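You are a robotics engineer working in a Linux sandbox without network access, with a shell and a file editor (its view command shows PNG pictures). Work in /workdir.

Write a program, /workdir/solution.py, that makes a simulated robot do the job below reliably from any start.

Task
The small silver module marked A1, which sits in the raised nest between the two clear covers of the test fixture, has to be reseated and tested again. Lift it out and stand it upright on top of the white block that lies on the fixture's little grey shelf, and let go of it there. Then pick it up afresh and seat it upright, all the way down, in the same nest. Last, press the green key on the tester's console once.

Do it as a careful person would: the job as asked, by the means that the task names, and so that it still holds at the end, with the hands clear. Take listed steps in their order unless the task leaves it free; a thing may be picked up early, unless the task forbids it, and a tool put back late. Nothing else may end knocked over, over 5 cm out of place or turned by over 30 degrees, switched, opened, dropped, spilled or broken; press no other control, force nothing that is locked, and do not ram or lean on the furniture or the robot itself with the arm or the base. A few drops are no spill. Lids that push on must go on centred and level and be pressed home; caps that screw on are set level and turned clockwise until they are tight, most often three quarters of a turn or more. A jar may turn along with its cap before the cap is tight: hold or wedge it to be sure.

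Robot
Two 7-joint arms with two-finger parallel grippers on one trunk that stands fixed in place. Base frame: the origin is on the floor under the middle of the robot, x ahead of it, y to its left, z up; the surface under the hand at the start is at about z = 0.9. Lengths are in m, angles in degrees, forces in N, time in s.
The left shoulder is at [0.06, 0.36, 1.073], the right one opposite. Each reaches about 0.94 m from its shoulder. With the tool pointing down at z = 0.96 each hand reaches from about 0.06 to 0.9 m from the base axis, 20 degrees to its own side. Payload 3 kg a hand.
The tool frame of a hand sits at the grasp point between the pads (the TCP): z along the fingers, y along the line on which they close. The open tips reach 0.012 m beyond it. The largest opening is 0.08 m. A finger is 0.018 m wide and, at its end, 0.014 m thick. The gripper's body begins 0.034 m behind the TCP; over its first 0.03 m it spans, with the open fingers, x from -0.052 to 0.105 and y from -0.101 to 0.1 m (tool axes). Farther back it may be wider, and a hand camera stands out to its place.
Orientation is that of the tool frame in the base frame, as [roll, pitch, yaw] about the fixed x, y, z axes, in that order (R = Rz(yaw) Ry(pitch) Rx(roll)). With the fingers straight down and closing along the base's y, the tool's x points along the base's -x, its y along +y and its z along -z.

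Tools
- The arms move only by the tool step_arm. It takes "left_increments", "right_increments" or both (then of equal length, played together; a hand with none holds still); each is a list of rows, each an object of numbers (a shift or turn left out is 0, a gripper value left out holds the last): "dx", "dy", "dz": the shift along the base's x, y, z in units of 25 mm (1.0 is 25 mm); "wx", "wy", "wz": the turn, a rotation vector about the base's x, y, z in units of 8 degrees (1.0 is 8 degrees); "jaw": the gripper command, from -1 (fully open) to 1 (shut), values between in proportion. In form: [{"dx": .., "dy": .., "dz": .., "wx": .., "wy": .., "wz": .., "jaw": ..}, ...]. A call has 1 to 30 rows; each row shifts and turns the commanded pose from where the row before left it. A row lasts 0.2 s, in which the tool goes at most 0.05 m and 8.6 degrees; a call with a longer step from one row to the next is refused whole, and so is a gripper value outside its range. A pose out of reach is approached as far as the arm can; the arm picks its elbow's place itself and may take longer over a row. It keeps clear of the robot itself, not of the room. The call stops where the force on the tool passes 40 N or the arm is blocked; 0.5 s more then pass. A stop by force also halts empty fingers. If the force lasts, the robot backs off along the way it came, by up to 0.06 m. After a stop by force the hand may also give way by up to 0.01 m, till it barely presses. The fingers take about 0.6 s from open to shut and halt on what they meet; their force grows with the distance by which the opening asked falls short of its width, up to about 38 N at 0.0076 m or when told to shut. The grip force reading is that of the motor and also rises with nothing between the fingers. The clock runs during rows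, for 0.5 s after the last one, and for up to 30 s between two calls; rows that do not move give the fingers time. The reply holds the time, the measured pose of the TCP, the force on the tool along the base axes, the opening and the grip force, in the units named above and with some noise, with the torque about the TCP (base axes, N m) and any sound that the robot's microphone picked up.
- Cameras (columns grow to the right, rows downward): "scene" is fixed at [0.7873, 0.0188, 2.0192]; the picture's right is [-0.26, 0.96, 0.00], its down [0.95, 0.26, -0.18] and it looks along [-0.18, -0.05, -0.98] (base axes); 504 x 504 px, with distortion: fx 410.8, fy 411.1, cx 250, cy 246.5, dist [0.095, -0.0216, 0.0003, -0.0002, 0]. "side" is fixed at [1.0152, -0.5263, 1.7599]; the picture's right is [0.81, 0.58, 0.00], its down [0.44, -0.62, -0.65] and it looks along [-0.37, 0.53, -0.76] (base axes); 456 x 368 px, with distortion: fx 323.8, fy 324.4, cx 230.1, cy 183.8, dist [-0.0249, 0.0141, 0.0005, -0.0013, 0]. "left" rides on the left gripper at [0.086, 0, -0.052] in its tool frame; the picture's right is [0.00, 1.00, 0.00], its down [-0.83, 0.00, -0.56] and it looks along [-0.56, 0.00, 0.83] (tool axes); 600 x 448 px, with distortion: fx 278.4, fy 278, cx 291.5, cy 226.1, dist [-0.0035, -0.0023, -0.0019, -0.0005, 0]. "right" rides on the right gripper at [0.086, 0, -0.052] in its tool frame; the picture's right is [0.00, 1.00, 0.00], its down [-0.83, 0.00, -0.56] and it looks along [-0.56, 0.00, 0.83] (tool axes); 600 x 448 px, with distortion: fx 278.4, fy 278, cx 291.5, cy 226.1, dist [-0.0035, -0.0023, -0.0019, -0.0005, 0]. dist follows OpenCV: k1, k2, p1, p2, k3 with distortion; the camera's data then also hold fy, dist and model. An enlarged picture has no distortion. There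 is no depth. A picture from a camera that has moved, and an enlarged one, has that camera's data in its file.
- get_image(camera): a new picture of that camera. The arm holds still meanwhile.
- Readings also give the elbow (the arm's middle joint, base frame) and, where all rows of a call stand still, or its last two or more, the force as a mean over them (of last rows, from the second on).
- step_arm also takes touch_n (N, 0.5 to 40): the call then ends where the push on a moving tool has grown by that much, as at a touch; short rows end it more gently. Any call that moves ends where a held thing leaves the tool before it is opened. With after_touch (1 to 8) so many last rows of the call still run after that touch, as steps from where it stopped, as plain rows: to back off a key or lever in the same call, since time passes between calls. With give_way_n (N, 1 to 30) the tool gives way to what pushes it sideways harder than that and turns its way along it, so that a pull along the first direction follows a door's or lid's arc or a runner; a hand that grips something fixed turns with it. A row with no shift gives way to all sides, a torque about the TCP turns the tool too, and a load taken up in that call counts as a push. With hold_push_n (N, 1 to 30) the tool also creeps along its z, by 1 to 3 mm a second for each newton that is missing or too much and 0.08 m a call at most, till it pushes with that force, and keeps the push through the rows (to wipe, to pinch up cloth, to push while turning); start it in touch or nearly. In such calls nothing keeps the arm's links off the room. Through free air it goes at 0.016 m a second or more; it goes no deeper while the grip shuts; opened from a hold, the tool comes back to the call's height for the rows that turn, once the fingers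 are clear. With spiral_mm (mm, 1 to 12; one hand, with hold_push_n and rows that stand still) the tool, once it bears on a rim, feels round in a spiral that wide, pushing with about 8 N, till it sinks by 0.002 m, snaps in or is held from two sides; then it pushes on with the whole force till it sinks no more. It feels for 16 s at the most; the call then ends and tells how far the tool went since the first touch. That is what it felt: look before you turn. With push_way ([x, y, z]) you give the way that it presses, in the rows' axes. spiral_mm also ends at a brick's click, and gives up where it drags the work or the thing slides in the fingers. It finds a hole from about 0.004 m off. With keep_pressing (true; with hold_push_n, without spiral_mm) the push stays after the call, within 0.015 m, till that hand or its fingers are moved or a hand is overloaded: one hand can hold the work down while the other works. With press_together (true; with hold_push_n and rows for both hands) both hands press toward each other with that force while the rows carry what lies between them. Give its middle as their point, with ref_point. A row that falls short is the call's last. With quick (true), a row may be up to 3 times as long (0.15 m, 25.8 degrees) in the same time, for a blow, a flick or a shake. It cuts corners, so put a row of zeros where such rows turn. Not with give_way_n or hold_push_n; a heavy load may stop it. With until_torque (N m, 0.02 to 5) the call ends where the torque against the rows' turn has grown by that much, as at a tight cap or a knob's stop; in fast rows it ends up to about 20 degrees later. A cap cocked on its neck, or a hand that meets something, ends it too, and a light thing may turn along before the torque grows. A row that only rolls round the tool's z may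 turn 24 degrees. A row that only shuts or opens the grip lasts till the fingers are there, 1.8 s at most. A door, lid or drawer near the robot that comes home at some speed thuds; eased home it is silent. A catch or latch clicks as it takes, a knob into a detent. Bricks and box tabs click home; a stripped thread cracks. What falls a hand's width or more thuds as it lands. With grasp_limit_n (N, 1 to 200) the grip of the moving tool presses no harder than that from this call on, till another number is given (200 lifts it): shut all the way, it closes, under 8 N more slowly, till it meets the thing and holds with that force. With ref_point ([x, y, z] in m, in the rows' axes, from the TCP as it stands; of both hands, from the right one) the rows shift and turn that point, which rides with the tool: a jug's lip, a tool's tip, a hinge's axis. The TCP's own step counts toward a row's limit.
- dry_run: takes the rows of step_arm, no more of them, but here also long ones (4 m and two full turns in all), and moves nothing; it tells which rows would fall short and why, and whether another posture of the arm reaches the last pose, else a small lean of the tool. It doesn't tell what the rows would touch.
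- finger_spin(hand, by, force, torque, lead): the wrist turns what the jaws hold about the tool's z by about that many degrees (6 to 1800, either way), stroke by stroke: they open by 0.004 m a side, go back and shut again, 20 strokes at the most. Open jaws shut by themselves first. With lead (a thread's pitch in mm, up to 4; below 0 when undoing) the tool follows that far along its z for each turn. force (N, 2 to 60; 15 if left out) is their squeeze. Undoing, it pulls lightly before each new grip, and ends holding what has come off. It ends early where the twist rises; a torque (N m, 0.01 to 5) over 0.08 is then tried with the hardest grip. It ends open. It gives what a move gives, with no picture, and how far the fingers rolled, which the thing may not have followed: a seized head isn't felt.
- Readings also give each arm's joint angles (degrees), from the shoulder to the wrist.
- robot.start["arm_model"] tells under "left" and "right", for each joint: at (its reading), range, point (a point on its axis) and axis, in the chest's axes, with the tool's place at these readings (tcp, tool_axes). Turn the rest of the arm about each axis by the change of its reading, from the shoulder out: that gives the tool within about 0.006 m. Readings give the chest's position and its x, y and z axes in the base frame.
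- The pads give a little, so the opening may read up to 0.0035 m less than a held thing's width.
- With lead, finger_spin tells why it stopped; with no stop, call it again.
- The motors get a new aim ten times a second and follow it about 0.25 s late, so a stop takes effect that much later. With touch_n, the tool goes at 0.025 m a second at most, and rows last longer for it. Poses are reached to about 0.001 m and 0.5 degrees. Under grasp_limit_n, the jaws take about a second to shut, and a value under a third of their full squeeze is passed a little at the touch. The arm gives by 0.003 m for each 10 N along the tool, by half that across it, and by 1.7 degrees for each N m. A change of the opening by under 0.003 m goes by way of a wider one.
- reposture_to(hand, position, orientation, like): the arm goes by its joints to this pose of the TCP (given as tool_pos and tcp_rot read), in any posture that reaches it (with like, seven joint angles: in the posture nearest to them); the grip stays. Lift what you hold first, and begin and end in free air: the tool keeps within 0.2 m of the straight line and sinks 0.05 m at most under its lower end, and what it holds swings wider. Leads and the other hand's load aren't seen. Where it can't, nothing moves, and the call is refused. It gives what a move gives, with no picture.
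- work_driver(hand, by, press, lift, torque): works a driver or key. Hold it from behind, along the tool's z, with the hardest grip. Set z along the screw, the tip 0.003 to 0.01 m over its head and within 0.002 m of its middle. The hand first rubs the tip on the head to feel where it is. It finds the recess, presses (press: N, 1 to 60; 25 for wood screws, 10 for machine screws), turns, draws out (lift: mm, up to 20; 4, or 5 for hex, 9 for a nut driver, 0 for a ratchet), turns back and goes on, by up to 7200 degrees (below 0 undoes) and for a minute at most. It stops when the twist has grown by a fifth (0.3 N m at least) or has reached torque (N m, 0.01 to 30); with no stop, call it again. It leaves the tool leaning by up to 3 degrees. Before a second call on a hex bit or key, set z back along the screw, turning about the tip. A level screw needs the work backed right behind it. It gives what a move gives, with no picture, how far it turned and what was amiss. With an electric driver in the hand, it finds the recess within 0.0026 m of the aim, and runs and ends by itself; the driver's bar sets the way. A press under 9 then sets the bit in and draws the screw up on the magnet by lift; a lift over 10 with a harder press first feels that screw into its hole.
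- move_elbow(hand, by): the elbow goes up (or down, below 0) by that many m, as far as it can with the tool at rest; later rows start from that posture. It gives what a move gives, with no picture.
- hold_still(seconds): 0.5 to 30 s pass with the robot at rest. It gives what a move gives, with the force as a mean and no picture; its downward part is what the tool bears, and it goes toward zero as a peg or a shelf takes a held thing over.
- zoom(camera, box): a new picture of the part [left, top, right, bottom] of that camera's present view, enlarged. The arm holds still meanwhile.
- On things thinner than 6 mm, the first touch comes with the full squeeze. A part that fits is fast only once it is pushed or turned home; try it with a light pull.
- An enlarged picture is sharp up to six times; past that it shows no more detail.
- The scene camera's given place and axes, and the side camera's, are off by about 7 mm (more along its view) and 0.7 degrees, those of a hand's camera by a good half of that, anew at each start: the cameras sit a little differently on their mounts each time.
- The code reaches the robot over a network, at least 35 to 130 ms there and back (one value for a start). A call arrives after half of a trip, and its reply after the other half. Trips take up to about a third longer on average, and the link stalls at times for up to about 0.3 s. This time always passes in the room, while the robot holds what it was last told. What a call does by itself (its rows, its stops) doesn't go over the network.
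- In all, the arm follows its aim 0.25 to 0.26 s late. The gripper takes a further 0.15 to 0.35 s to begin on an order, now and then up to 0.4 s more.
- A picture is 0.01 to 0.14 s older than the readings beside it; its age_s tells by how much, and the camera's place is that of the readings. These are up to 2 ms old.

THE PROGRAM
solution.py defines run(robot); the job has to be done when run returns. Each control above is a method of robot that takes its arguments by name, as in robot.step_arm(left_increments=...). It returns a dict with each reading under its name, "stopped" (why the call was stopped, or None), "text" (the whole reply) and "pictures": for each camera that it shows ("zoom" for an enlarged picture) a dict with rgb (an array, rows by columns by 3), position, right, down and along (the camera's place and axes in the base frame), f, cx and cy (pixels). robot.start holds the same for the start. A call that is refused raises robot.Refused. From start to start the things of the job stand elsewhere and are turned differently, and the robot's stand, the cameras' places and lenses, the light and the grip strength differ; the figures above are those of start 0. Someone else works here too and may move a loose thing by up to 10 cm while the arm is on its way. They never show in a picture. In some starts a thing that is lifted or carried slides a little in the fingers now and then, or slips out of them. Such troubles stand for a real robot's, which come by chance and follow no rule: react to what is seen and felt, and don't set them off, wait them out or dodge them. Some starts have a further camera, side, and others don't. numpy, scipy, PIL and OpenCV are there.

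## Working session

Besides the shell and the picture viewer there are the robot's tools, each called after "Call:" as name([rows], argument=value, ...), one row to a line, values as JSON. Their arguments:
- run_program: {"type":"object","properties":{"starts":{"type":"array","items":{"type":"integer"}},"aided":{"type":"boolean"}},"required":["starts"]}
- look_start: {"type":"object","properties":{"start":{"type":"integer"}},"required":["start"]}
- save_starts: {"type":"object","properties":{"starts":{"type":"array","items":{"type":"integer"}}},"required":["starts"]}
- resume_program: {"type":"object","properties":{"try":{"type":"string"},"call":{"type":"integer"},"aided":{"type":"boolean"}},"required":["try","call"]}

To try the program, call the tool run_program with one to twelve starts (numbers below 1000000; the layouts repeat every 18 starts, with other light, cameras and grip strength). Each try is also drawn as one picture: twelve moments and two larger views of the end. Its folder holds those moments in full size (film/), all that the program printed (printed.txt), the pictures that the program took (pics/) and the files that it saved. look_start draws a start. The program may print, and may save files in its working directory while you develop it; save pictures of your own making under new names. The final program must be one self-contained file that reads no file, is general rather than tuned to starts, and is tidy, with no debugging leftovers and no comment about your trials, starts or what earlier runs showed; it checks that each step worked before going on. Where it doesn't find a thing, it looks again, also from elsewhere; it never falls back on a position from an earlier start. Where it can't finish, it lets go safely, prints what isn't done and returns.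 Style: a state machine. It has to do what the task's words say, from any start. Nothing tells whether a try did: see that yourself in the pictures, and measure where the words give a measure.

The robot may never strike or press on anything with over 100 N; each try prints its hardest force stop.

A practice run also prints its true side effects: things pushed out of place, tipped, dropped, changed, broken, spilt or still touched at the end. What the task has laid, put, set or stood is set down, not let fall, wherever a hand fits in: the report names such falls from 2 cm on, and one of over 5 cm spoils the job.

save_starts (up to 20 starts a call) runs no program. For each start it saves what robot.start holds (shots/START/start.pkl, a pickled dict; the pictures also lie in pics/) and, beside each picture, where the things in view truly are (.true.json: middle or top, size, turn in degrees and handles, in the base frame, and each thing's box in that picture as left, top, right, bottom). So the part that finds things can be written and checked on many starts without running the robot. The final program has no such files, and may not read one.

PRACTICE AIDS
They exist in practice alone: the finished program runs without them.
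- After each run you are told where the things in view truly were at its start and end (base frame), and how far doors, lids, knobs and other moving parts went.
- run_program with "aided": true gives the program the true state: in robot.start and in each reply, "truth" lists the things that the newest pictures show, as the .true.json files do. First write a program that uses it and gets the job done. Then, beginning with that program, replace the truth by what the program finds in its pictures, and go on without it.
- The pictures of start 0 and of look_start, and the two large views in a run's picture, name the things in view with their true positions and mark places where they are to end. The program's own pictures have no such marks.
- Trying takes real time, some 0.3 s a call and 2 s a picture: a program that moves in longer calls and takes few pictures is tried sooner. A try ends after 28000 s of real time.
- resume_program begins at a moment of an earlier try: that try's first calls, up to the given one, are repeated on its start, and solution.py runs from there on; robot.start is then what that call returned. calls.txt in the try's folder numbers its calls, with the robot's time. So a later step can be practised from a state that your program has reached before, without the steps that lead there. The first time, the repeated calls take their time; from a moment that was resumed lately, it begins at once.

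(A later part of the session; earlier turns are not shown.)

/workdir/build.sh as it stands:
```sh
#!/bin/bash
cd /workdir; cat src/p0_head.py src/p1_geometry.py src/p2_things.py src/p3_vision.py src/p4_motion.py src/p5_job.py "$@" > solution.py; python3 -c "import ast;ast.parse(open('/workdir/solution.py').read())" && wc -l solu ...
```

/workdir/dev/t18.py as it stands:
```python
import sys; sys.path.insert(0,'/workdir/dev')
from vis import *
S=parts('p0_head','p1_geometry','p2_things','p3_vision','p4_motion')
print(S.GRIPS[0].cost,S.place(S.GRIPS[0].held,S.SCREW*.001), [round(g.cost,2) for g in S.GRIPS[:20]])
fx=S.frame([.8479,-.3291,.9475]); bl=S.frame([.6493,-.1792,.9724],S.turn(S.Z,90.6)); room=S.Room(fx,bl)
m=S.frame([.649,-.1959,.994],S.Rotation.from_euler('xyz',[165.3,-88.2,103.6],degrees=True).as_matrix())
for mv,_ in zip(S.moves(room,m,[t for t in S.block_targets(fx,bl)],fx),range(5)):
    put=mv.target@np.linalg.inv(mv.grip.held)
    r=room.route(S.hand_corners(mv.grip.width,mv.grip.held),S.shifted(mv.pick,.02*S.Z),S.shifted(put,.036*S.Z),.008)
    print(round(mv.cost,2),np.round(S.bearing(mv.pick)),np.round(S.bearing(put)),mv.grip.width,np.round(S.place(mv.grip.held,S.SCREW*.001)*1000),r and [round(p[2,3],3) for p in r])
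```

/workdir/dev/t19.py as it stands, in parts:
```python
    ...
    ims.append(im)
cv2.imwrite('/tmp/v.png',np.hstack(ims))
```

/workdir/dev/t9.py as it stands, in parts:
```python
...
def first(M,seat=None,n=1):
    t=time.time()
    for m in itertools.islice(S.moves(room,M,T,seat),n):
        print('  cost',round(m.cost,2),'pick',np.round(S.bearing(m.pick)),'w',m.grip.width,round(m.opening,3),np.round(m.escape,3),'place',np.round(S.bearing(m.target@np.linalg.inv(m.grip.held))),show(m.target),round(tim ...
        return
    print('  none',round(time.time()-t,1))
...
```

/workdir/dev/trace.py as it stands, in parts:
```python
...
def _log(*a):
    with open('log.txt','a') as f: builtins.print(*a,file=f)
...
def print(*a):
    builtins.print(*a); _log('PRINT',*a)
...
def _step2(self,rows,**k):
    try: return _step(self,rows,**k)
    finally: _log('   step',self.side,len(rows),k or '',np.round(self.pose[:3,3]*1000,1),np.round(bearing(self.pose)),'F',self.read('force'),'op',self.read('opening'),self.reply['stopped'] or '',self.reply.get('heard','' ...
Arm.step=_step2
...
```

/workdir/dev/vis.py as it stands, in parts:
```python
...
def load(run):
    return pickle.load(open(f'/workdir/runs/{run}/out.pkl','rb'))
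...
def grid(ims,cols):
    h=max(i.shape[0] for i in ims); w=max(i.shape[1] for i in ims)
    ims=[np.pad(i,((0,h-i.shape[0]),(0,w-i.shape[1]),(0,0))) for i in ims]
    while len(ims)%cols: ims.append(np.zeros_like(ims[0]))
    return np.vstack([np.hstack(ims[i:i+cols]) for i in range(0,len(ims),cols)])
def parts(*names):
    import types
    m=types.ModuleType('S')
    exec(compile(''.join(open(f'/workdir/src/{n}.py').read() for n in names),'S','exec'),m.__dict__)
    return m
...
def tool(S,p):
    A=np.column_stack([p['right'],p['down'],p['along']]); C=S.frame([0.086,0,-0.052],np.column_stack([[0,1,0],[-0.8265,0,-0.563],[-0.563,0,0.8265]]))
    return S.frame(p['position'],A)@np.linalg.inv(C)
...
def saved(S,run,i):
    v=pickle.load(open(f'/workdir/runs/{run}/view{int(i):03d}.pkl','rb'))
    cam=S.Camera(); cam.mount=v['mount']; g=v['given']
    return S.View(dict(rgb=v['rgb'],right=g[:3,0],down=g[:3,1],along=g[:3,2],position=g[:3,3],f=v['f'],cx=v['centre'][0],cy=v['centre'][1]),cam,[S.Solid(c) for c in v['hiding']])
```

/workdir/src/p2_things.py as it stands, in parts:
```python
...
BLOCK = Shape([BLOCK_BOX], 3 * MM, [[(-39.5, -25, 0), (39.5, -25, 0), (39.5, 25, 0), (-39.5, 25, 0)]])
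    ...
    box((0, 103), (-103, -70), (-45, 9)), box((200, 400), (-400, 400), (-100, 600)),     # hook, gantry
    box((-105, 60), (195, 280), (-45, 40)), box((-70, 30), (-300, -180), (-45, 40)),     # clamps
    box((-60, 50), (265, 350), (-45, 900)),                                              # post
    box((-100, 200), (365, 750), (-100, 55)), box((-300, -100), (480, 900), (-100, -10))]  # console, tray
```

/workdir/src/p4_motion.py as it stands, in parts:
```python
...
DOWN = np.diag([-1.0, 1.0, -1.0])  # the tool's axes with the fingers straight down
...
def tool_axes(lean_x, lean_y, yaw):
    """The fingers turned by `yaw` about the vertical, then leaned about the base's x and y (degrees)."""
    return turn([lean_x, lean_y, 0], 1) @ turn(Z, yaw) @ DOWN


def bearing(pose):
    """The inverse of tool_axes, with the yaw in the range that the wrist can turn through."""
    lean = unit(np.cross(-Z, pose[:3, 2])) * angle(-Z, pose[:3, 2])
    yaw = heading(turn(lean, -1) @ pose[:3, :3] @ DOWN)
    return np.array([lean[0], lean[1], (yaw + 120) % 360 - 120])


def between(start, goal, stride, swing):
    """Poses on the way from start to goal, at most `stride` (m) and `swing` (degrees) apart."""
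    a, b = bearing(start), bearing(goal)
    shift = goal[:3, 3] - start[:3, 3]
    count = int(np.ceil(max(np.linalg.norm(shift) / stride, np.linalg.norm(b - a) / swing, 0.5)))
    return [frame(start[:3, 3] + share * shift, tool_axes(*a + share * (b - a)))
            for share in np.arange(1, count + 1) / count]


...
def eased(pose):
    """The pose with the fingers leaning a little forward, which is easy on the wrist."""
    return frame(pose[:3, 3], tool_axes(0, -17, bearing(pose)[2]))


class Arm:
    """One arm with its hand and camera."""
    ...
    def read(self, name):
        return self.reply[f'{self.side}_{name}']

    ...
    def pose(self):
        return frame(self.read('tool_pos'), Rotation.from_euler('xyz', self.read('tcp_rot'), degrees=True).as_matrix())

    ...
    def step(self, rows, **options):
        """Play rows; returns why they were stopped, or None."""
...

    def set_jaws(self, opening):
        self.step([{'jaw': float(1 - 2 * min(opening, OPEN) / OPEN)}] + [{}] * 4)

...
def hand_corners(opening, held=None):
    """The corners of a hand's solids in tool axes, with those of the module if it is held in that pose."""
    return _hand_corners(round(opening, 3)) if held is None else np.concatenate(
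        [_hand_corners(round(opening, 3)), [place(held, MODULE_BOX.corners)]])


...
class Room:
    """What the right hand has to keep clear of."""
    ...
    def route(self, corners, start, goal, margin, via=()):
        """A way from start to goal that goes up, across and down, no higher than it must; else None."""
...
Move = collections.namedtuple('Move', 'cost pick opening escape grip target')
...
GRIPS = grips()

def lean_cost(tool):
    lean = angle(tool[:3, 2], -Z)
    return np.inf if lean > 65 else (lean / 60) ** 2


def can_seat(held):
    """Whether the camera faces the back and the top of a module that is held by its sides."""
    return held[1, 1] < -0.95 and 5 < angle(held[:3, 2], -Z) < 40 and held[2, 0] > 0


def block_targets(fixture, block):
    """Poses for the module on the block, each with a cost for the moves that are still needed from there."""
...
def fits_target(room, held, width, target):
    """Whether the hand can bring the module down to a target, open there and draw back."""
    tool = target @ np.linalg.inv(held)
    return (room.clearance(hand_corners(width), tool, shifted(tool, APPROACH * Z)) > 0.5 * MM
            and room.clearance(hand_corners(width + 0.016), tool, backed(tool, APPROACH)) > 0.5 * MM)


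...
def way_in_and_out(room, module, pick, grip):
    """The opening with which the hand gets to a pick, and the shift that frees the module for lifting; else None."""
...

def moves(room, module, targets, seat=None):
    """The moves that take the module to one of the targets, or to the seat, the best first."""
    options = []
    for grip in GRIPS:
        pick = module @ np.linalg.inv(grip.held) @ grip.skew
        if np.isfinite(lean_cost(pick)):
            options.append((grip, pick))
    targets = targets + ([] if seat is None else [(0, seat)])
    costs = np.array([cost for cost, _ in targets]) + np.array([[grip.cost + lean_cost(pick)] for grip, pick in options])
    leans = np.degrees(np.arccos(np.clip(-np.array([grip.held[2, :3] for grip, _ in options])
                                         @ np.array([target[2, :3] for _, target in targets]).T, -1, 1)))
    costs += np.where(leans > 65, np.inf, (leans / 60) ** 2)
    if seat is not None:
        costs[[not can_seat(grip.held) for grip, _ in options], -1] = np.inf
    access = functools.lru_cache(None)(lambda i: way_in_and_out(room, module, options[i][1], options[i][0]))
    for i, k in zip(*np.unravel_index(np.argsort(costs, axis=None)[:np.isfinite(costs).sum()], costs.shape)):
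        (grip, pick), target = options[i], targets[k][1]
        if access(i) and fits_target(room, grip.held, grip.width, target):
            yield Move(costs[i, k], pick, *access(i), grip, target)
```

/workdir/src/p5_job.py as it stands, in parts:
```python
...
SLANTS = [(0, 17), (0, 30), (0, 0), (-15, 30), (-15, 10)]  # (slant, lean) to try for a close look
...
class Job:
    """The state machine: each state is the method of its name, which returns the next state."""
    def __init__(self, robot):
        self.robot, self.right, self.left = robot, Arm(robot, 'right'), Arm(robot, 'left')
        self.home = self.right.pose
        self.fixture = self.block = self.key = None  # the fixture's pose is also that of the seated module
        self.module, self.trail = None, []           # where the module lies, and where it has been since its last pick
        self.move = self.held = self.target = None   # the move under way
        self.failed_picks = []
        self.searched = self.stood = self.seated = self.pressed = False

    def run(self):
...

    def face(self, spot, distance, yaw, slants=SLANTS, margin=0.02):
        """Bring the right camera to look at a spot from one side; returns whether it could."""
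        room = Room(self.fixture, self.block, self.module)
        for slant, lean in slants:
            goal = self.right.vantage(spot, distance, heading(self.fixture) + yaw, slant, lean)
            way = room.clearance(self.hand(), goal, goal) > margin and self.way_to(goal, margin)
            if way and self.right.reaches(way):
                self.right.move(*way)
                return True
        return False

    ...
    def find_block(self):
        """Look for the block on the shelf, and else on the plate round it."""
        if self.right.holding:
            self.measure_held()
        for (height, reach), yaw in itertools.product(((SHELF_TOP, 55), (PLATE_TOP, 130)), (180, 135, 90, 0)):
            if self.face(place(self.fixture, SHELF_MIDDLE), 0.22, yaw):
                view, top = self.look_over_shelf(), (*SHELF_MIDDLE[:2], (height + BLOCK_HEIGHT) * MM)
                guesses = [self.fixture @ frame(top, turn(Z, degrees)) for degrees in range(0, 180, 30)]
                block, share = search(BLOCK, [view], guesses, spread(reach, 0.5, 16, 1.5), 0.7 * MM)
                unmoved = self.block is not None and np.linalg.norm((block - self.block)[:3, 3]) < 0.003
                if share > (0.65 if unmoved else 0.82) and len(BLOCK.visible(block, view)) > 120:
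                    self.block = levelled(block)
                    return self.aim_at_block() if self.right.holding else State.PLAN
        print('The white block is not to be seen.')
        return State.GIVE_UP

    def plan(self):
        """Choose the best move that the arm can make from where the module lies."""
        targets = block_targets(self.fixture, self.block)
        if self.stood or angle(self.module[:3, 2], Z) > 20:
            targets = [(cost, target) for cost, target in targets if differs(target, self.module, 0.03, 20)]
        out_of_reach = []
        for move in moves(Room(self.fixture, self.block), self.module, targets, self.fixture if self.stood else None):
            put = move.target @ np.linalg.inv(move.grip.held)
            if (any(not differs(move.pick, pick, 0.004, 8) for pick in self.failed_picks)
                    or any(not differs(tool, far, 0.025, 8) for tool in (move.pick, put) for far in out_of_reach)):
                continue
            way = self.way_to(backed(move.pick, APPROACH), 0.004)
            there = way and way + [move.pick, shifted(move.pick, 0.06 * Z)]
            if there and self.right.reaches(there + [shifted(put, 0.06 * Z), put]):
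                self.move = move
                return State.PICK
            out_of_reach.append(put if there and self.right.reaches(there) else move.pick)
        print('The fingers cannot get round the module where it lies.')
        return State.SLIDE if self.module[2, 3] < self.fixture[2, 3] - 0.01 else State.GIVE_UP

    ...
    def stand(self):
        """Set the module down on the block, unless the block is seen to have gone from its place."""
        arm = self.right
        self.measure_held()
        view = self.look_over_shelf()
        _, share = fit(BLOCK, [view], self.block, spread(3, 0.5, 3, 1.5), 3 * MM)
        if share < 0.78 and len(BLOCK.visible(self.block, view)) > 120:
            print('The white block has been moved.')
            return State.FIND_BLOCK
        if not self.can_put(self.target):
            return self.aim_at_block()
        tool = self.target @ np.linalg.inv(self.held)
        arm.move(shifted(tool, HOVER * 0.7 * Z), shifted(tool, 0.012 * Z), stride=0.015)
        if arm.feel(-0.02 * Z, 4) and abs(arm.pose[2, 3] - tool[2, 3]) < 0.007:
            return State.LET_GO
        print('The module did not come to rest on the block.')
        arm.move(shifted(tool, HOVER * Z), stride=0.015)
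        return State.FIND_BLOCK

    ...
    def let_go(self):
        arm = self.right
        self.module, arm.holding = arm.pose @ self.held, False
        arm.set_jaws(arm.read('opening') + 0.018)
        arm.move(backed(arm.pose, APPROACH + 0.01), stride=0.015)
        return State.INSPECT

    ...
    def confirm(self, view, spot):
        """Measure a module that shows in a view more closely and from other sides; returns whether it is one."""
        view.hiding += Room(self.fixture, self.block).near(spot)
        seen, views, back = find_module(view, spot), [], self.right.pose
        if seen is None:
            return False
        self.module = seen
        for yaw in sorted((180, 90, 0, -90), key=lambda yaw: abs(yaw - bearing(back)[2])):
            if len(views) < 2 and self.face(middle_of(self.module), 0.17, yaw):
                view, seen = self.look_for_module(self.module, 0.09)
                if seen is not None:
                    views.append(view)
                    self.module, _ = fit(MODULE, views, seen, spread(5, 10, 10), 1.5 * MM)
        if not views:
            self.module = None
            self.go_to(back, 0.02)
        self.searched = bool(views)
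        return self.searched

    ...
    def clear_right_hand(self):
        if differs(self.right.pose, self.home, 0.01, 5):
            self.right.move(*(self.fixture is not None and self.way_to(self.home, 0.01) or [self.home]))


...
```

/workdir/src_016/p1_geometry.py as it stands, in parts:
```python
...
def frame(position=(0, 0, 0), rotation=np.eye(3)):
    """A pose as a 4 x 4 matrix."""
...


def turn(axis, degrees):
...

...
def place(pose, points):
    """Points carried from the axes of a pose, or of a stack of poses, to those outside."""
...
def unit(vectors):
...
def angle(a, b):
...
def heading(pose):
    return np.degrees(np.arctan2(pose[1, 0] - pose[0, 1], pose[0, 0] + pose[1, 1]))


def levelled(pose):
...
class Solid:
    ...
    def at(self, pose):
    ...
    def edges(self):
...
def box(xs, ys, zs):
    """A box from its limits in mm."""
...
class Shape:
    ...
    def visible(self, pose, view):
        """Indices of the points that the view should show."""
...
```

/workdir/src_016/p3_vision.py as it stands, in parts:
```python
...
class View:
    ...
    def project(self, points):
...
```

```bash
cd /workdir && cat > dev/t20.py <<'EOF'
import sys,glob; sys.path.insert(0,'/workdir/dev')
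from vis import *
S=parts('p0_head','p1_geometry','p2_things','p3_vision','p4_motion')
fx=S.frame([.8479,-.3291,.9475])
# views that show the clamp, from different sides
spot=S.place(fx,[-.083,.245,0.0]); got=[]
for run in ('018_start3','018_start8','019_start15','018_start2'):
    for f in sorted(glob.glob(f'/workdir/runs/{run}/view*.pkl')):
        v=pickle.load(open(f,'rb'))
        if v['side']!='right': continue
        loc=S.place(np.linalg.inv(v['given']),spot); px=v['centre']+v['f']*loc[:2]/loc[2]; size=np.array(v['rgb'].shape[1::-1])
        if loc[2]>0 and (np.abs(px/size-.5)<.36).all(): got.append((run,int(f[-7:-4]),np.round((v['given'][:3,3]-spot)*1000),round(v['f']/loc[2])))
for g in got: print(*g)
EOF
python3 dev/t20.py
```

```text
018_start3 0 [-217. -196.  386.] 618
018_start3 73 [ -24. -101.  250.] 4280
018_start3 83 [ -24. -101.  250.] 3807
018_start3 92 [-175. -260.  207.] 4222
018_start3 111 [-324. -103.  160.] 3970
018_start3 121 [-324. -103.  160.] 4704
018_start3 130 [-175.   55.  207.] 3893
018_start3 149 [-80. -68. 263.] 4247
018_start3 155 [-140. -305.  123.] 3409
018_start3 158 [-140. -305.  123.] 4298
018_start3 159 [-371.  -64.   54.] 2993
018_start3 161 [-371.  -64.   54.] 2078
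018_start3 163 [-371.  -64.   54.] 2986
018_start3 167 [-371.  -64.   54.] 3903
018_start3 173 [-138.  174.  121.] 5047
018_start3 176 [-138.  174.  121.] 3695
018_start8 0 [-344. -127.  344.] 570
018_start8 110 [ -14. -111.  265.] 4199
018_start8 147 [-204.  -96.  137.] 1412
018_start8 161 [-115.  -81.  177.] 1738
018_start8 165 [-118. -202.   59.] 1282
019_start15 0 [-351.  -53.  332.] 577
019_start15 57 [-22. -75. 251.] 4288
019_start15 69 [-22. -75. 251.] 3809
019_start15 79 [-173. -230.  206.] 4249
019_start15 101 [-323.  -73.  160.] 4033
019_start15 112 [-323.  -73.  160.] 4669
019_start15 122 [-172.   85.  205.] 3948
019_start15 143 [ 33. -99. 231.] 4308
019_start15 150 [-149. -337.  121.] 3435
019_start15 154 [-149. -337.  121.] 4272
019_start15 156 [-375.  -96.   53.] 3047
019_start15 158 [-375.  -96.   53.] 2111
019_start15 160 [-375.  -96.   53.] 3039
019_start15 165 [-375.  -96.   53.] 3957
019_start15 176 [-146.  144.  120.] 3726
018_start2 0 [-383.  -44.  432.] 476
018_start2 32 [-116. -179.  135.] 1304
018_start2 42 [-116. -199.   61.] 1316
018_start2 47 [-170. -245.  177.] 1318
018_start2 48 [-287. -121.  141.] 1335
018_start2 51 [-170. -244.  176.] 1315
018_start2 52 [-289. -120.  141.] 1336
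```

```bash
cd /workdir && cat > dev/t21.py <<'EOF'
import sys,glob; sys.path.insert(0,'/workdir/dev')
from vis import *
S=parts('p0_head','p1_geometry','p2_things','p3_vision','p4_motion')
fx=S.frame([.8479,-.3291,.9475]); ims=[]
boxes=eval(sys.argv[1])
for run,k in (('018_start3',149),('018_start3',167),('018_start3',163),('018_start8',165)):
    v=saved(S,run,k); im=np.ascontiguousarray(np.clip(255*(v.rgb[...,::-1]/255.)**.8,0,255).astype(np.uint8))
    for b in boxes:
        for a,c in S.box(*b).at(fx).edges():
            p=v.project(np.array([a,c])); cv2.line(im,tuple(np.int32(p[0]).tolist()),tuple(np.int32(p[1]).tolist()),(0,255,255),1)
    ims.append(cv2.resize(im,(660,493),interpolation=cv2.INTER_AREA))
cv2.imwrite('/tmp/v.png',grid(ims,2))
EOF
python3 dev/t21.py "[((-105,60),(195,280),(-45,40))]"
```

```text
(no output)
```

View /tmp/v.png

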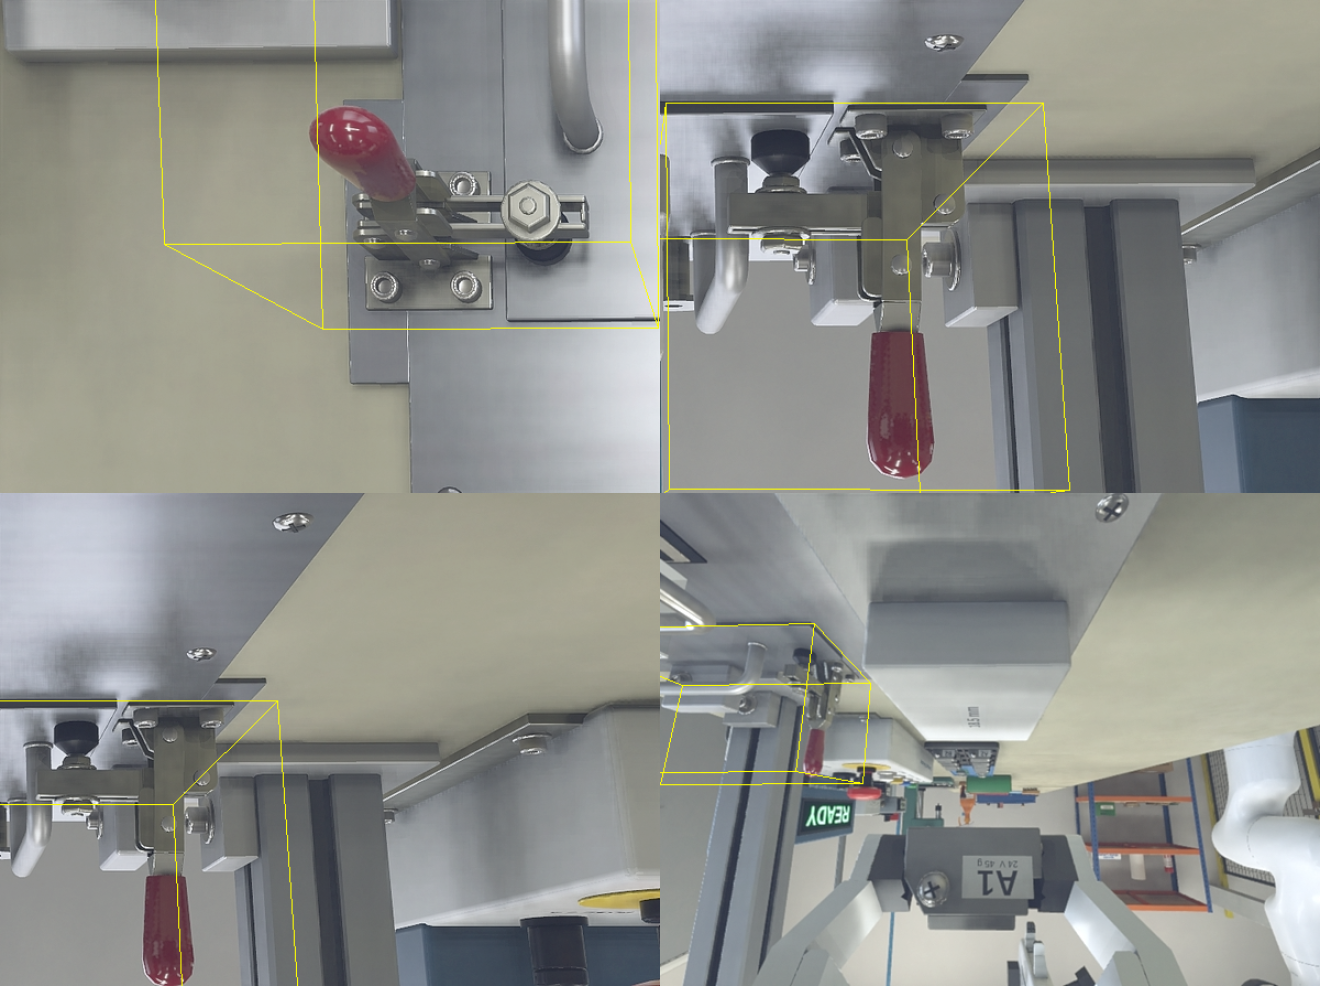

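```bash
cd /workdir && python3 dev/t21.py "[((-103,-65),(200,275),(-45,-10)),((-94,-72),(237,261),(-10,42)),((-65,60),(185,275),(-45,15))]"
```

```text
(no output)
```

View /tmp/v.png

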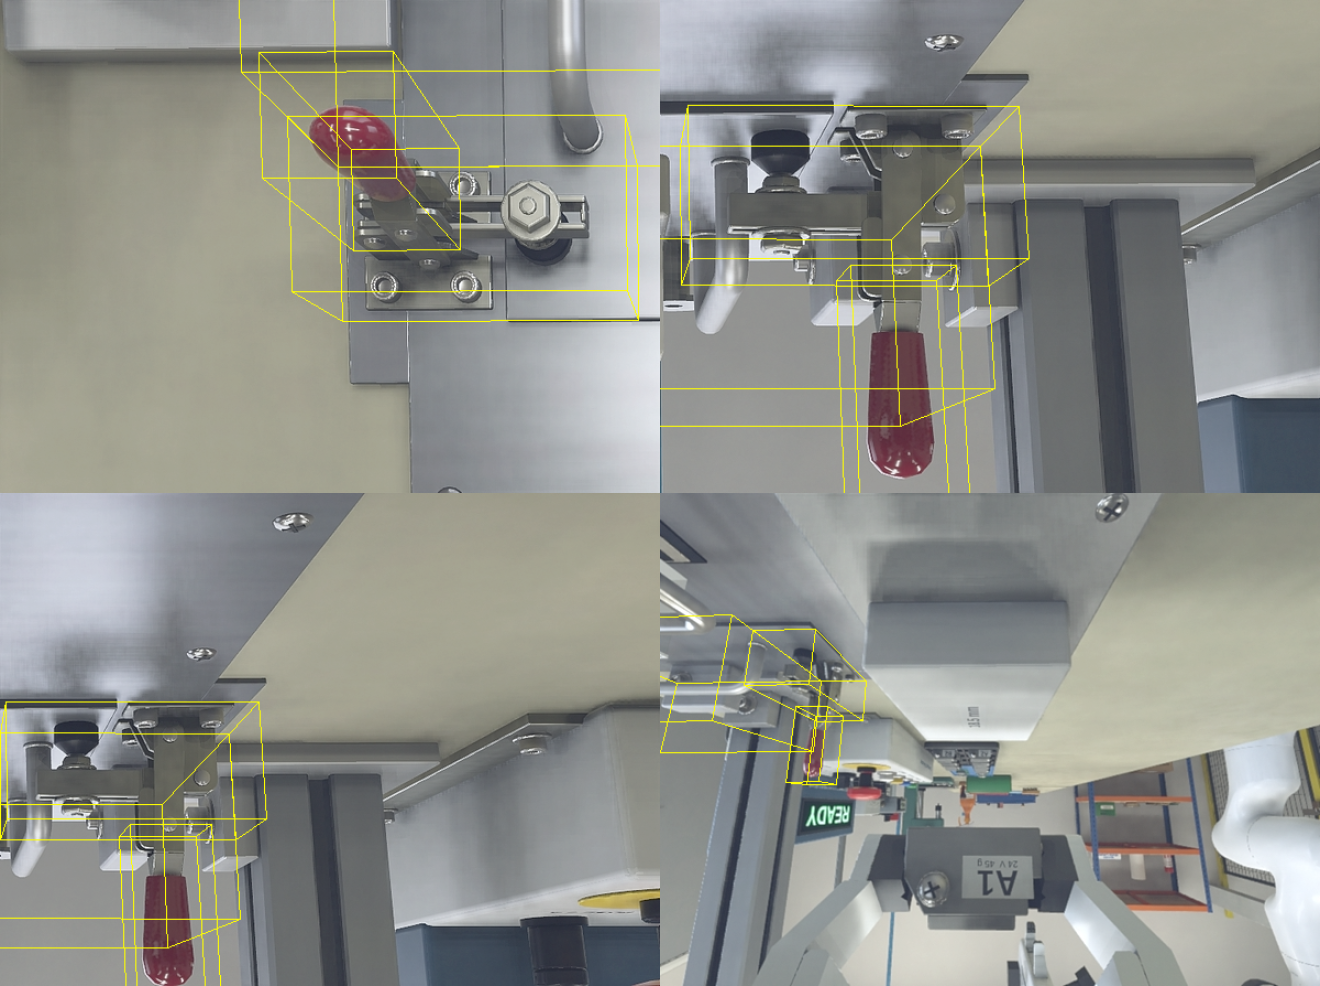

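```bash
cd /workdir && cat > dev/resume15.py <<'EOF'


def run(robot):
    class R:
        def __getattr__(s,n): return getattr(robot,n)
    r=R(); r.start=pickle.load(open('/workdir/shots/15/start.pkl','rb'))
    job=Job(r); job.right.reply=job.left.reply=robot.hold_still(seconds=0.5); arm=job.right
    fx=frame([.8479,-.3291,.9475]); bl=frame([.6491,-.1796,.9709],turn(Z,90))
    goal=frame([.6383,-.1788,1.0264],tool_axes(0,-47,0))
    held=np.linalg.inv(goal)@frame([.6488,-.1796,.9714+.036])
    way=Room(fx,bl).route(hand_corners(.025,held),arm.pose,goal,.008)
    _log([ (np.round(p[:3,3]*1000),np.round(bearing(p))) for p in way])
    rows=arm.rows(way,.025,7); _log(len(rows),arm.read('joint angles'),arm.read('elbow'))
    _log(robot.dry_run(right_increments=rows[:30])['text'])
    _log(robot.dry_run(right_increments=arm.rows(way,1,40))['text'])
    for k in range(0,24,2):
        if arm.step(rows[k:k+2]): _log('STOP')
        _log(arm.reply['t'],arm.read('joint angles'),arm.read('elbow'))
    _log(robot.start.get('arm_model') or [(j['range']) for j in r.start['arm_model']['right']['joints']])
EOF
./build.sh dev/trace.py dev/resume15.py; python3 -c "
import pickle; s=pickle.load(open('/workdir/shots/15/start.pkl','rb')); print(str(s['arm_model']['right'])[:900])"
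```

```text
1343 solution.py
{'at': [19.08, -12.25, 6.83, 109.19, 1.46, 82.98, 25.59], 'range': [[-164.0, 164.0], [-99.0, 99.0], [-164.0, 164.0], [6.0, 174.0], [-164.0, 164.0], [-33.0, 179.0], [-209.0, 119.0]], 'point': [[0.06, -0.36, 0.0], [0.06, -0.36, 0.0], [-0.0034, -0.3819, 0.3088], [0.0691, -0.3465, 0.3262], [0.421, -0.1757, 0.3611], [0.421, -0.1757, 0.3611], [0.5004, -0.1377, 0.2541]], 'axis': [[0.0, 0.0, 1.0], [-0.3269, 0.9451, 0.0], [-0.2005, -0.0694, 0.9772], [-0.4345, 0.9003, -0.0252], [0.8952, 0.4286, -0.1223], [-0.4318, 0.902, 0.0], [0.0, 0.0, -1.0]], 'slides': [False, False, False, False, False, False, False], 'tcp': [0.5004, -0.1377, 0.1541], 'tool_axes': [[-1.0, 0.0, 0.0], [0.0, 1.0, 0.0], [0.0, 0.0, -1.0]]}
```

Call:
resume_program(try="019_start15", call=130)

```text
start 15: the program ran to its end; ended at 229 s after 15 calls; force stops 3, the hardest at 56 N; side effects: module tipped; picture: runs/020_start15/film.png
truly, at the start (base frame, m): small silver module middle [0.848, -0.329, 0.96], turned 90.0 degrees; white setting block middle [0.649, -0.18, 0.964], turned 90.0 degrees; green test key middle [0.792, 0.315, 0.963], slid to -0.0 (shut 0.0, open 0.004); right clamp lever middle [0.765, -0.08, 0.957], turned to -0.0 degrees (shut 0.0, open 59.0); right clamp bar middle [0.765, -0.104, 0.917], turned to -1.0 degrees (shut -3.0, open 90.0); small silver module middle [0.605, 0.197, 0.918], turned 87.0 degrees; small silver module middle [0.605, 0.252, 0.918], turned 89.0 degrees; small silver module middle [0.605, 0.307, 0.918], turned 91.0 degrees; small silver module middle [0.665, 0.197, 0.918], turned 88.0 degrees; small silver module middle [0.665, 0.252, 0.918], turned 90.0 degrees; black module tray middle [0.635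, 0.28, 0.906], turned 90.0 degrees; small silver module middle [0.665, 0.307, 0.918], turned 92.0 degrees; red emergency stop middle [0.797, 0.094, 0.986], slid to 0.0 (shut 0.0, open 0.008); small silver module middle [0.605, 0.362, 0.918], turned 93.0 degrees; yellow insulation key middle [0.792, 0.211, 0.963], slid to -0.0 (shut 0.0, open 0.004); white reset key middle [0.792, 0.159, 0.963], slid to -0.0 (shut 0.0, open 0.004)
truly, at the end (base frame, m): small silver module middle [0.684, -0.257, 0.916], turned 177.0 degrees; white setting block middle [0.649, -0.18, 0.964], turned 90.0 degrees; green test key middle [0.792, 0.315, 0.963], slid to -0.0 (shut 0.0, open 0.004); programming cover middle [0.837, -0.432, 0.933], turned to -0.0 degrees (shut 0.0, open 100.0); insulation test cover middle [0.835, -0.227, 0.932], turned to -0.0 degrees (shut 0.0, open 100.0); green earth wire middle [0.882, -0.366, 0.958]; programming pin bed middle [0.834, -0.432, 0.911], slid to -0.0 (shut 0.0, open 0.002); small white cube middle [0.69, -0.528, 0.909], turned 94.0 degrees; small flanged bush middle [0.795, -0.505, 0.915], turned 90.0 degrees; white spacer middle [0.788, -0.533, 0.905], turned 98.0 degrees; test probe middle [0.924, -0.329, 0.941], slid to -0.0 (shut 0.0, open 0.012); right clamp bar middle [0.765, -0.104, 0.917], turned to -1.0 degrees (shut -3.0, open 90.0); right clamp lever middle [0.765, -0.08, 0.957], turned to -0.0 degrees (shut 0.0, open 59.0); steel earthing plate middle [0.82, -0.115, 0.921], turned 90.0 degrees; white packing strip middle [0.845, -0.525, 0.903], turned 90.0 degrees; left clamp bar middle [0.845, -0.541, 0.916], turned to -1.7 degrees (shut -3.0, open 90.0)
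truly, parts that move: green test key slides from 0 (shut) to 4 (open) mm: -0 at the start, -0 to -0 on the way, -0 at the end; right clamp lever turns from 0 (shut) to 59 (open) degrees: -0 at the start, -0 to -0 on the way, -0 at the end; right clamp bar turns from -3 (shut) to 90 (open) degrees: -1 at the start, -1 to -1 on the way, -1 at the end; red emergency stop slides from 0 (shut) to 8 (open) mm: 0 at the start, 0 to 0 on the way, 0 at the end; yellow insulation key slides from 0 (shut) to 4 (open) mm: -0 at the start, -0 to -0 on the way, -0 at the end; white reset key slides from 0 (shut) to 4 (open) mm: -0 at the start, -0 to -0 on the way, -0 at the end; blue program key slides from 0 (shut) to 4 (open) mm: -0 at the start, -0 to -0 on the way, -0 at the end; programming cover turns from 0 (shut) to 100 (open) degrees: -0 at the start, -0 to -0 on the way, -0 at the end
```

```bash
cd /workdir && cut -c1-420 runs/020_start15/log.txt | head -40
```

```text
[(array([ 653., -161., 1023.]), array([ 27., -34., 218.])), (array([ 638., -179., 1026.]), array([  0., -47.,   0.])), (array([ 638., -179., 1026.]), array([  0., -47.,   0.]))]
34 [127.4, -23.0, -112.6, 133.2, -24.3, -0.8, -188.1] [0.21, -0.4369, 1.3526]
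every row is in reach
every row is in reach
   step right 2  [ 653.3 -162.  1023.2] [ 26. -34. 211.] F [-0.2, -1.1, 0.2] op 0.0247  
217.7 [128.5, -21.5, -113.4, 133.5, -21.3, -1.3, -183.3] [0.2106, -0.4266, 1.3576]
   step right 2  [ 652.2 -162.5 1023.3] [ 24. -35. 198.] F [-0.7, -0.8, -0.1] op 0.0247  
218.7 [131.8, -18.3, -115.9, 134.4, -15.4, -2.4, -173.8] [0.2024, -0.4087, 1.3637]
   step right 2  [ 651.5 -164.3 1023.5] [ 23. -36. 184.] F [-0.2, -0.7, -0.7] op 0.0247  
219.6 [135.3, -15.8, -118.7, 135.2, -9.4, -3.6, -164.1] [0.2004, -0.3937, 1.3677]
   step right 2  [ 649.9 -165.2 1023.9] [ 21. -37. 171.] F [0.6, 0.1, -0.3] op 0.0247  
220.6 [139.3, -13.4, -121.8, 135.7, -3.5, -3.8, -154.7] [0.194, -0.381, 1.368]
   step right 2  [ 648.6 -166.7 1023.7] [ 19. -38. 157.] F [0.2, 0.4, -1.2] op 0.0247  
221.6 [147.0, -10.8, -128.6, 136.2, 2.0, -4.7, -144.5] [0.1865, -0.3664, 1.3745]
   step right 2  [ 648.1 -167.5 1024.7] [ 18. -39. 143.] F [-0.4, 0.6, -0.6] op 0.0247  
222.6 [156.5, -8.9, -137.3, 136.5, 6.8, -5.4, -133.8] [0.1816, -0.3511, 1.3768]
   step right 2  [ 662.7 -223.9 1040.7] [ 11. -42. 124.] F [0.4, 0.0, 5.7] op 0.0247 stopped in row 2 (right hand): the force on the tool passed its limit at 56 N (the readings are from after the stop); the commanded pose is now the measured one 
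STOP
223.9 [165.0, -6.0, -155.2, 136.3, -15.5, -5.4, -99.4] [0.1743, -0.356, 1.3811]
   step right 2  [ 673.9 -293.  1046.3] [  5. -44. 117.] F [-0.8, 6.9, 2.4] op 0.0247 stopped in row 1 (right hand): the force on the tool passed its limit at 54 N (the readings are from after the stop); the commanded pose is now the measured one 
STOP
224.7 [165.7, -4.7, -162.9, 136.8, -18.4, -6.0, -96.2] [0.1689, -0.3625, 1.3843]
   step right 2  [ 671.6 -323.9 1053.7] [  2. -44. 115.] F [0.6, 2.2, -2.7] op 0.0247 stopped in row 1 (right hand): the force on the tool passed its limit at 40 N (the readings are from after the stop); the commanded pose is now the measured one 
STOP
225.2 [164.7, -2.8, -165.3, 137.0, -23.8, -4.1, -91.2] [0.1586, -0.3628, 1.3876]
   step right 2  [ 669.4 -325.9 1055.7] [  1. -42. 101.] F [-0.9, 2.9, -1.4] op 0.0171  thud
226.2 [164.0, -1.9, -163.8, 136.4, -21.2, -0.2, -79.6] [0.1562, -0.3631, 1.3863]
   step right 2  [ 669.9 -328.8 1055.2] [ -1. -41.  91.] F [0.8, 1.1, 1.0] op 0.0 stopped in row 2 (right hand): the held thing left the tool; the commanded pose is now the measured one 
STOP
227.3 [162.7, -2.1, -163.7, 135.0, -31.7, 2.0, -61.2] [0.1523, -0.3671, 1.3844]
   step right 2  [ 668.8 -330.  1055.1] [ -3. -40.  78.] F [0.4, 0.5, -0.4] op 0.0  
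228.4 [162.4, -1.7, -163.1, 134.5, -31.9, 4.4, -47.7] [0.1503, -0.3647, 1.3861]
{'left': {'at': [11.57, -7.93, 6.25, 90.25, 0.87, 97.62, 17.88], 'range': [[-164.0, 164.0], [-99.0, 99.0], [-164.0, 164.0], [6.0, 174.0], [-164.0, 164.0], [-33.0, 179.0], [-209.0, 119.0]], 'point': [[0.06, 0.36, 0.0], [0.06, 0.36, 0.0], [0.0173, 0.3687, 0.313], [0.0951, 0.3436, 0.3243], [0.4465, 0.2289, 0.457], [0.4465, 0.2289, 0.457], [0.5303, 0.2019, 0.35]], 'axis': [[0.0, 0.0, -1.0], [0.2006, 0.9797, 0.0], [0.1351
```

```bash
cd /workdir && cat > dev/ed.py <<'EOF'
def edit(p,*pairs):
    s=open(p).read()
    for a,b in pairs:
        assert s.count(a)==1,(a,s.count(a)); s=s.replace(a,b)
    open(p,'w').write(s)
def between(p,a,b):
    s=open(p).read(); i=s.index(a); return s[i:s.index(b,i)] if b else s[i:]
EOF
python3 - <<'EOF'
import sys; sys.path.insert(0,'dev')
from ed import *
edit('src/p2_things.py',
("""    box((-105, 60), (195, 280), (-45, 40)), box((-70, 30), (-300, -180), (-45, 40)),     # clamps
    box((-60, 50), (265, 350), (-45, 900)),                                              # post
""","""    box((-103, -65), (200, 275), (-45, -10)), box((-94, -72), (237, 261), (-10, 42)),    # clamp, its lever
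    box((-70, 30), (-300, -180), (-45, 40)),                                             # other clamp
    box((-60, 50), (265, 350), (-45, 900)), box((-65, 60), (185, 275), (-45, 15)),       # post, its bracket
"""))
edit('src/p1_geometry.py',
("    return np.degrees(np.arctan2(pose[1, 0] - pose[0, 1], pose[0, 0] + pose[1, 1]))",
 "    \"\"\"How far a pose, or each of a stack, is turned about the vertical.\"\"\"\n    return np.degrees(np.arctan2(pose[..., 1, 0] - pose[..., 0, 1], pose[..., 0, 0] + pose[..., 1, 1]))"))
p='src/p4_motion.py'
edit(p,
(between(p,"def bearing(","def between("),'''def yaw_of(tool):
    """The yaw of tool_axes, in the range that the wrist can turn through."""
    return (heading(tool[..., :3, :3] @ DOWN) + 120) % 360 - 120


def bearing(tool):
    """The inverse of tool_axes."""
    lean = unit(np.cross(-Z, tool[:3, 2])) * angle(-Z, tool[:3, 2])
    return np.array([lean[0], lean[1], yaw_of(tool)])


'''),
("tool_axes(0, -17, bearing(pose)[2])","tool_axes(0, -17, yaw_of(pose))"),
(between(p,"def lean_cost(","def can_seat("),'''def lean_cost(tool):
    lean = angle(tool[..., :3, 2], -Z)
    return np.where(lean > 65, np.inf, (lean / 60) ** 2)


'''),
(between(p,"def moves(",None),'''def moves(room, module, targets, seat=None):
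    """The moves that take the module to one of the targets, or to the seat, the best first."""
    target_costs, targets = zip(*targets + ([] if seat is None else [(0, seat)]))
    tools = np.linalg.inv([grip.held for grip in GRIPS])
    picks = module @ tools @ [grip.skew for grip in GRIPS]
    usable = np.flatnonzero(np.isfinite(lean_cost(picks)))
    options, picks, puts = [GRIPS[i] for i in usable], picks[usable], np.array(targets) @ tools[usable, None]
    costs = ((lean_cost(picks) + [grip.cost for grip in options])[:, None] + target_costs + lean_cost(puts)
             + np.abs(yaw_of(puts) - yaw_of(picks)[:, None]) / 360)
    if seat is not None:
        costs[[not can_seat(grip.held) for grip in options], -1] = np.inf
    access = functools.lru_cache(None)(lambda i: way_in_and_out(room, module, picks[i], options[i]))
    for i, k in zip(*np.unravel_index(np.argsort(costs, axis=None)[:np.isfinite(costs).sum()], costs.shape)):
        if access(i) and fits_target(room, options[i].held, options[i].width, targets[k]):
            yield Move(costs[i, k], picks[i], *access(i), options[i], targets[k])
'''),
("""    def set_jaws(self""","""    def regain_posture(self):
        \"\"\"Go back to the pose and the posture of the start, by the joints.\"\"\"
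        position, orientation, like = (self.robot.start[f'{self.side}_{name}']
                                       for name in ('tool_pos', 'tcp_rot', 'joint angles'))
        self.reply = self.robot.reposture_to(hand=self.side, position=position, orientation=orientation, like=like)

    def set_jaws(self"""),
)
p='src/p5_job.py'
edit(p,
("""    def face(self, spot, distance, yaw, slants=SLANTS, margin=0.02):
        \"\"\"Bring the right camera to look at a spot from one side; returns whether it could.\"\"\"
""","""    def unwind(self):
        \"\"\"Undo a twist of the right shoulder before its joints come near their stops.\"\"\"
        if not self.right.holding and np.abs(self.right.read('joint angles')[0:3:2]).max() > 95:
            self.clear_right_hand()
            with contextlib.suppress(self.robot.Refused):
                self.right.regain_posture()

    def face(self, spot, distance, yaw, slants=SLANTS, margin=0.02):
        \"\"\"Bring the right camera to look at a spot from one side; returns whether it could.\"\"\"
        self.unwind()
"""),
("""        targets = block_targets(self.fixture, self.block)
        if self.stood or""","""        self.unwind()
        targets = block_targets(self.fixture, self.block)
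        if self.stood or"""),
("abs(yaw - bearing(back)[2])","abs(yaw - yaw_of(back))"),
("        self.searched = self.stood = self.seated = self.pressed = False\n",
 "        self.searched = self.block_rechecked = False\n        self.stood = self.seated = self.pressed = False\n"),
("                    self.block = levelled(block)\n","                    self.block, self.block_rechecked = levelled(block), self.right.holding and unmoved\n"),
("        if share < 0.78 and len(BLOCK.visible(self.block, view)) > 120:\n            print('The white block has been moved.')",
 "        if share < 0.78 and len(BLOCK.visible(self.block, view)) > 120 and not self.block_rechecked:\n            print('The white block does not show where it was.')"),
("        self.module, arm.holding = arm.pose @ self.held, False\n","        self.module, arm.holding, self.block_rechecked = arm.pose @ self.held, False, False\n"),
)
edit('dev/trace.py',("'F',self.read('force'),","'J',np.int32(self.read('joint angles')).tolist(),'F',self.read('force'),"))
open('dev/trace.py','a').write('''_rp=Arm.regain_posture
def _rp2(self):
    _rp(self); _log('PRINT reposture',self.read('joint angles'),self.reply['stopped'],self.reply['t'])
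Arm.regain_posture=_rp2
''')
EOF
python3 dev/t18.py | tail -5 | cut -c1-90; python3 dev/t19.py | sed -n 9,14p; ./build.sh dev/trace.py dev/drop.py
```

```text
5.2 [-64.   1.  89.] [  0.  28. 180.] 0.025 [13.  0. -1.] [np.float64(1.013), np.float64(1
5.2 [-64.   1. -91.] [ 0. 28.  0.] 0.025 [-13.   0.  -1.] [np.float64(1.013), np.float64(1
5.45 [-64.   1. -91.] [ 14.  24. -30.] 0.025 [-13.   0.  -1.] [np.float64(1.013), np.float
5.45 [-64.   1.  89.] [ 14.  24. 150.] 0.025 [13.  0. -1.] [np.float64(1.013), np.float64(
5.45 [-64.   1. -91.] [ 0. 28.  0.] 0.025 [-13.   0.  -6.] [np.float64(1.011), np.float64(
[-121.  177.   -3.] [ 0. -0. 90.] [-8.8817842e-18 -4.0000000e-02  0.0000000e+00]
[-116.  182.   -3.] [ 0. -0. 90.] [ 0.02828427 -0.02828427  0.        ]
[-121.  184.   -3.] [ 0. -0. 90.] [-8.8817842e-18 -4.0000000e-02  0.0000000e+00]
[-121.  184.   -3.] [ 0. -0. 90.] [ 0.02828427 -0.02828427  0.        ]
[-126.  182.   -3.] [ 0. -0. 90.] [-8.8817842e-18 -4.0000000e-02  0.0000000e+00]
[-126.  182.   -3.] [ 0. -0. 90.] [ 0.02828427 -0.02828427  0.        ]
1366 solution.py
```

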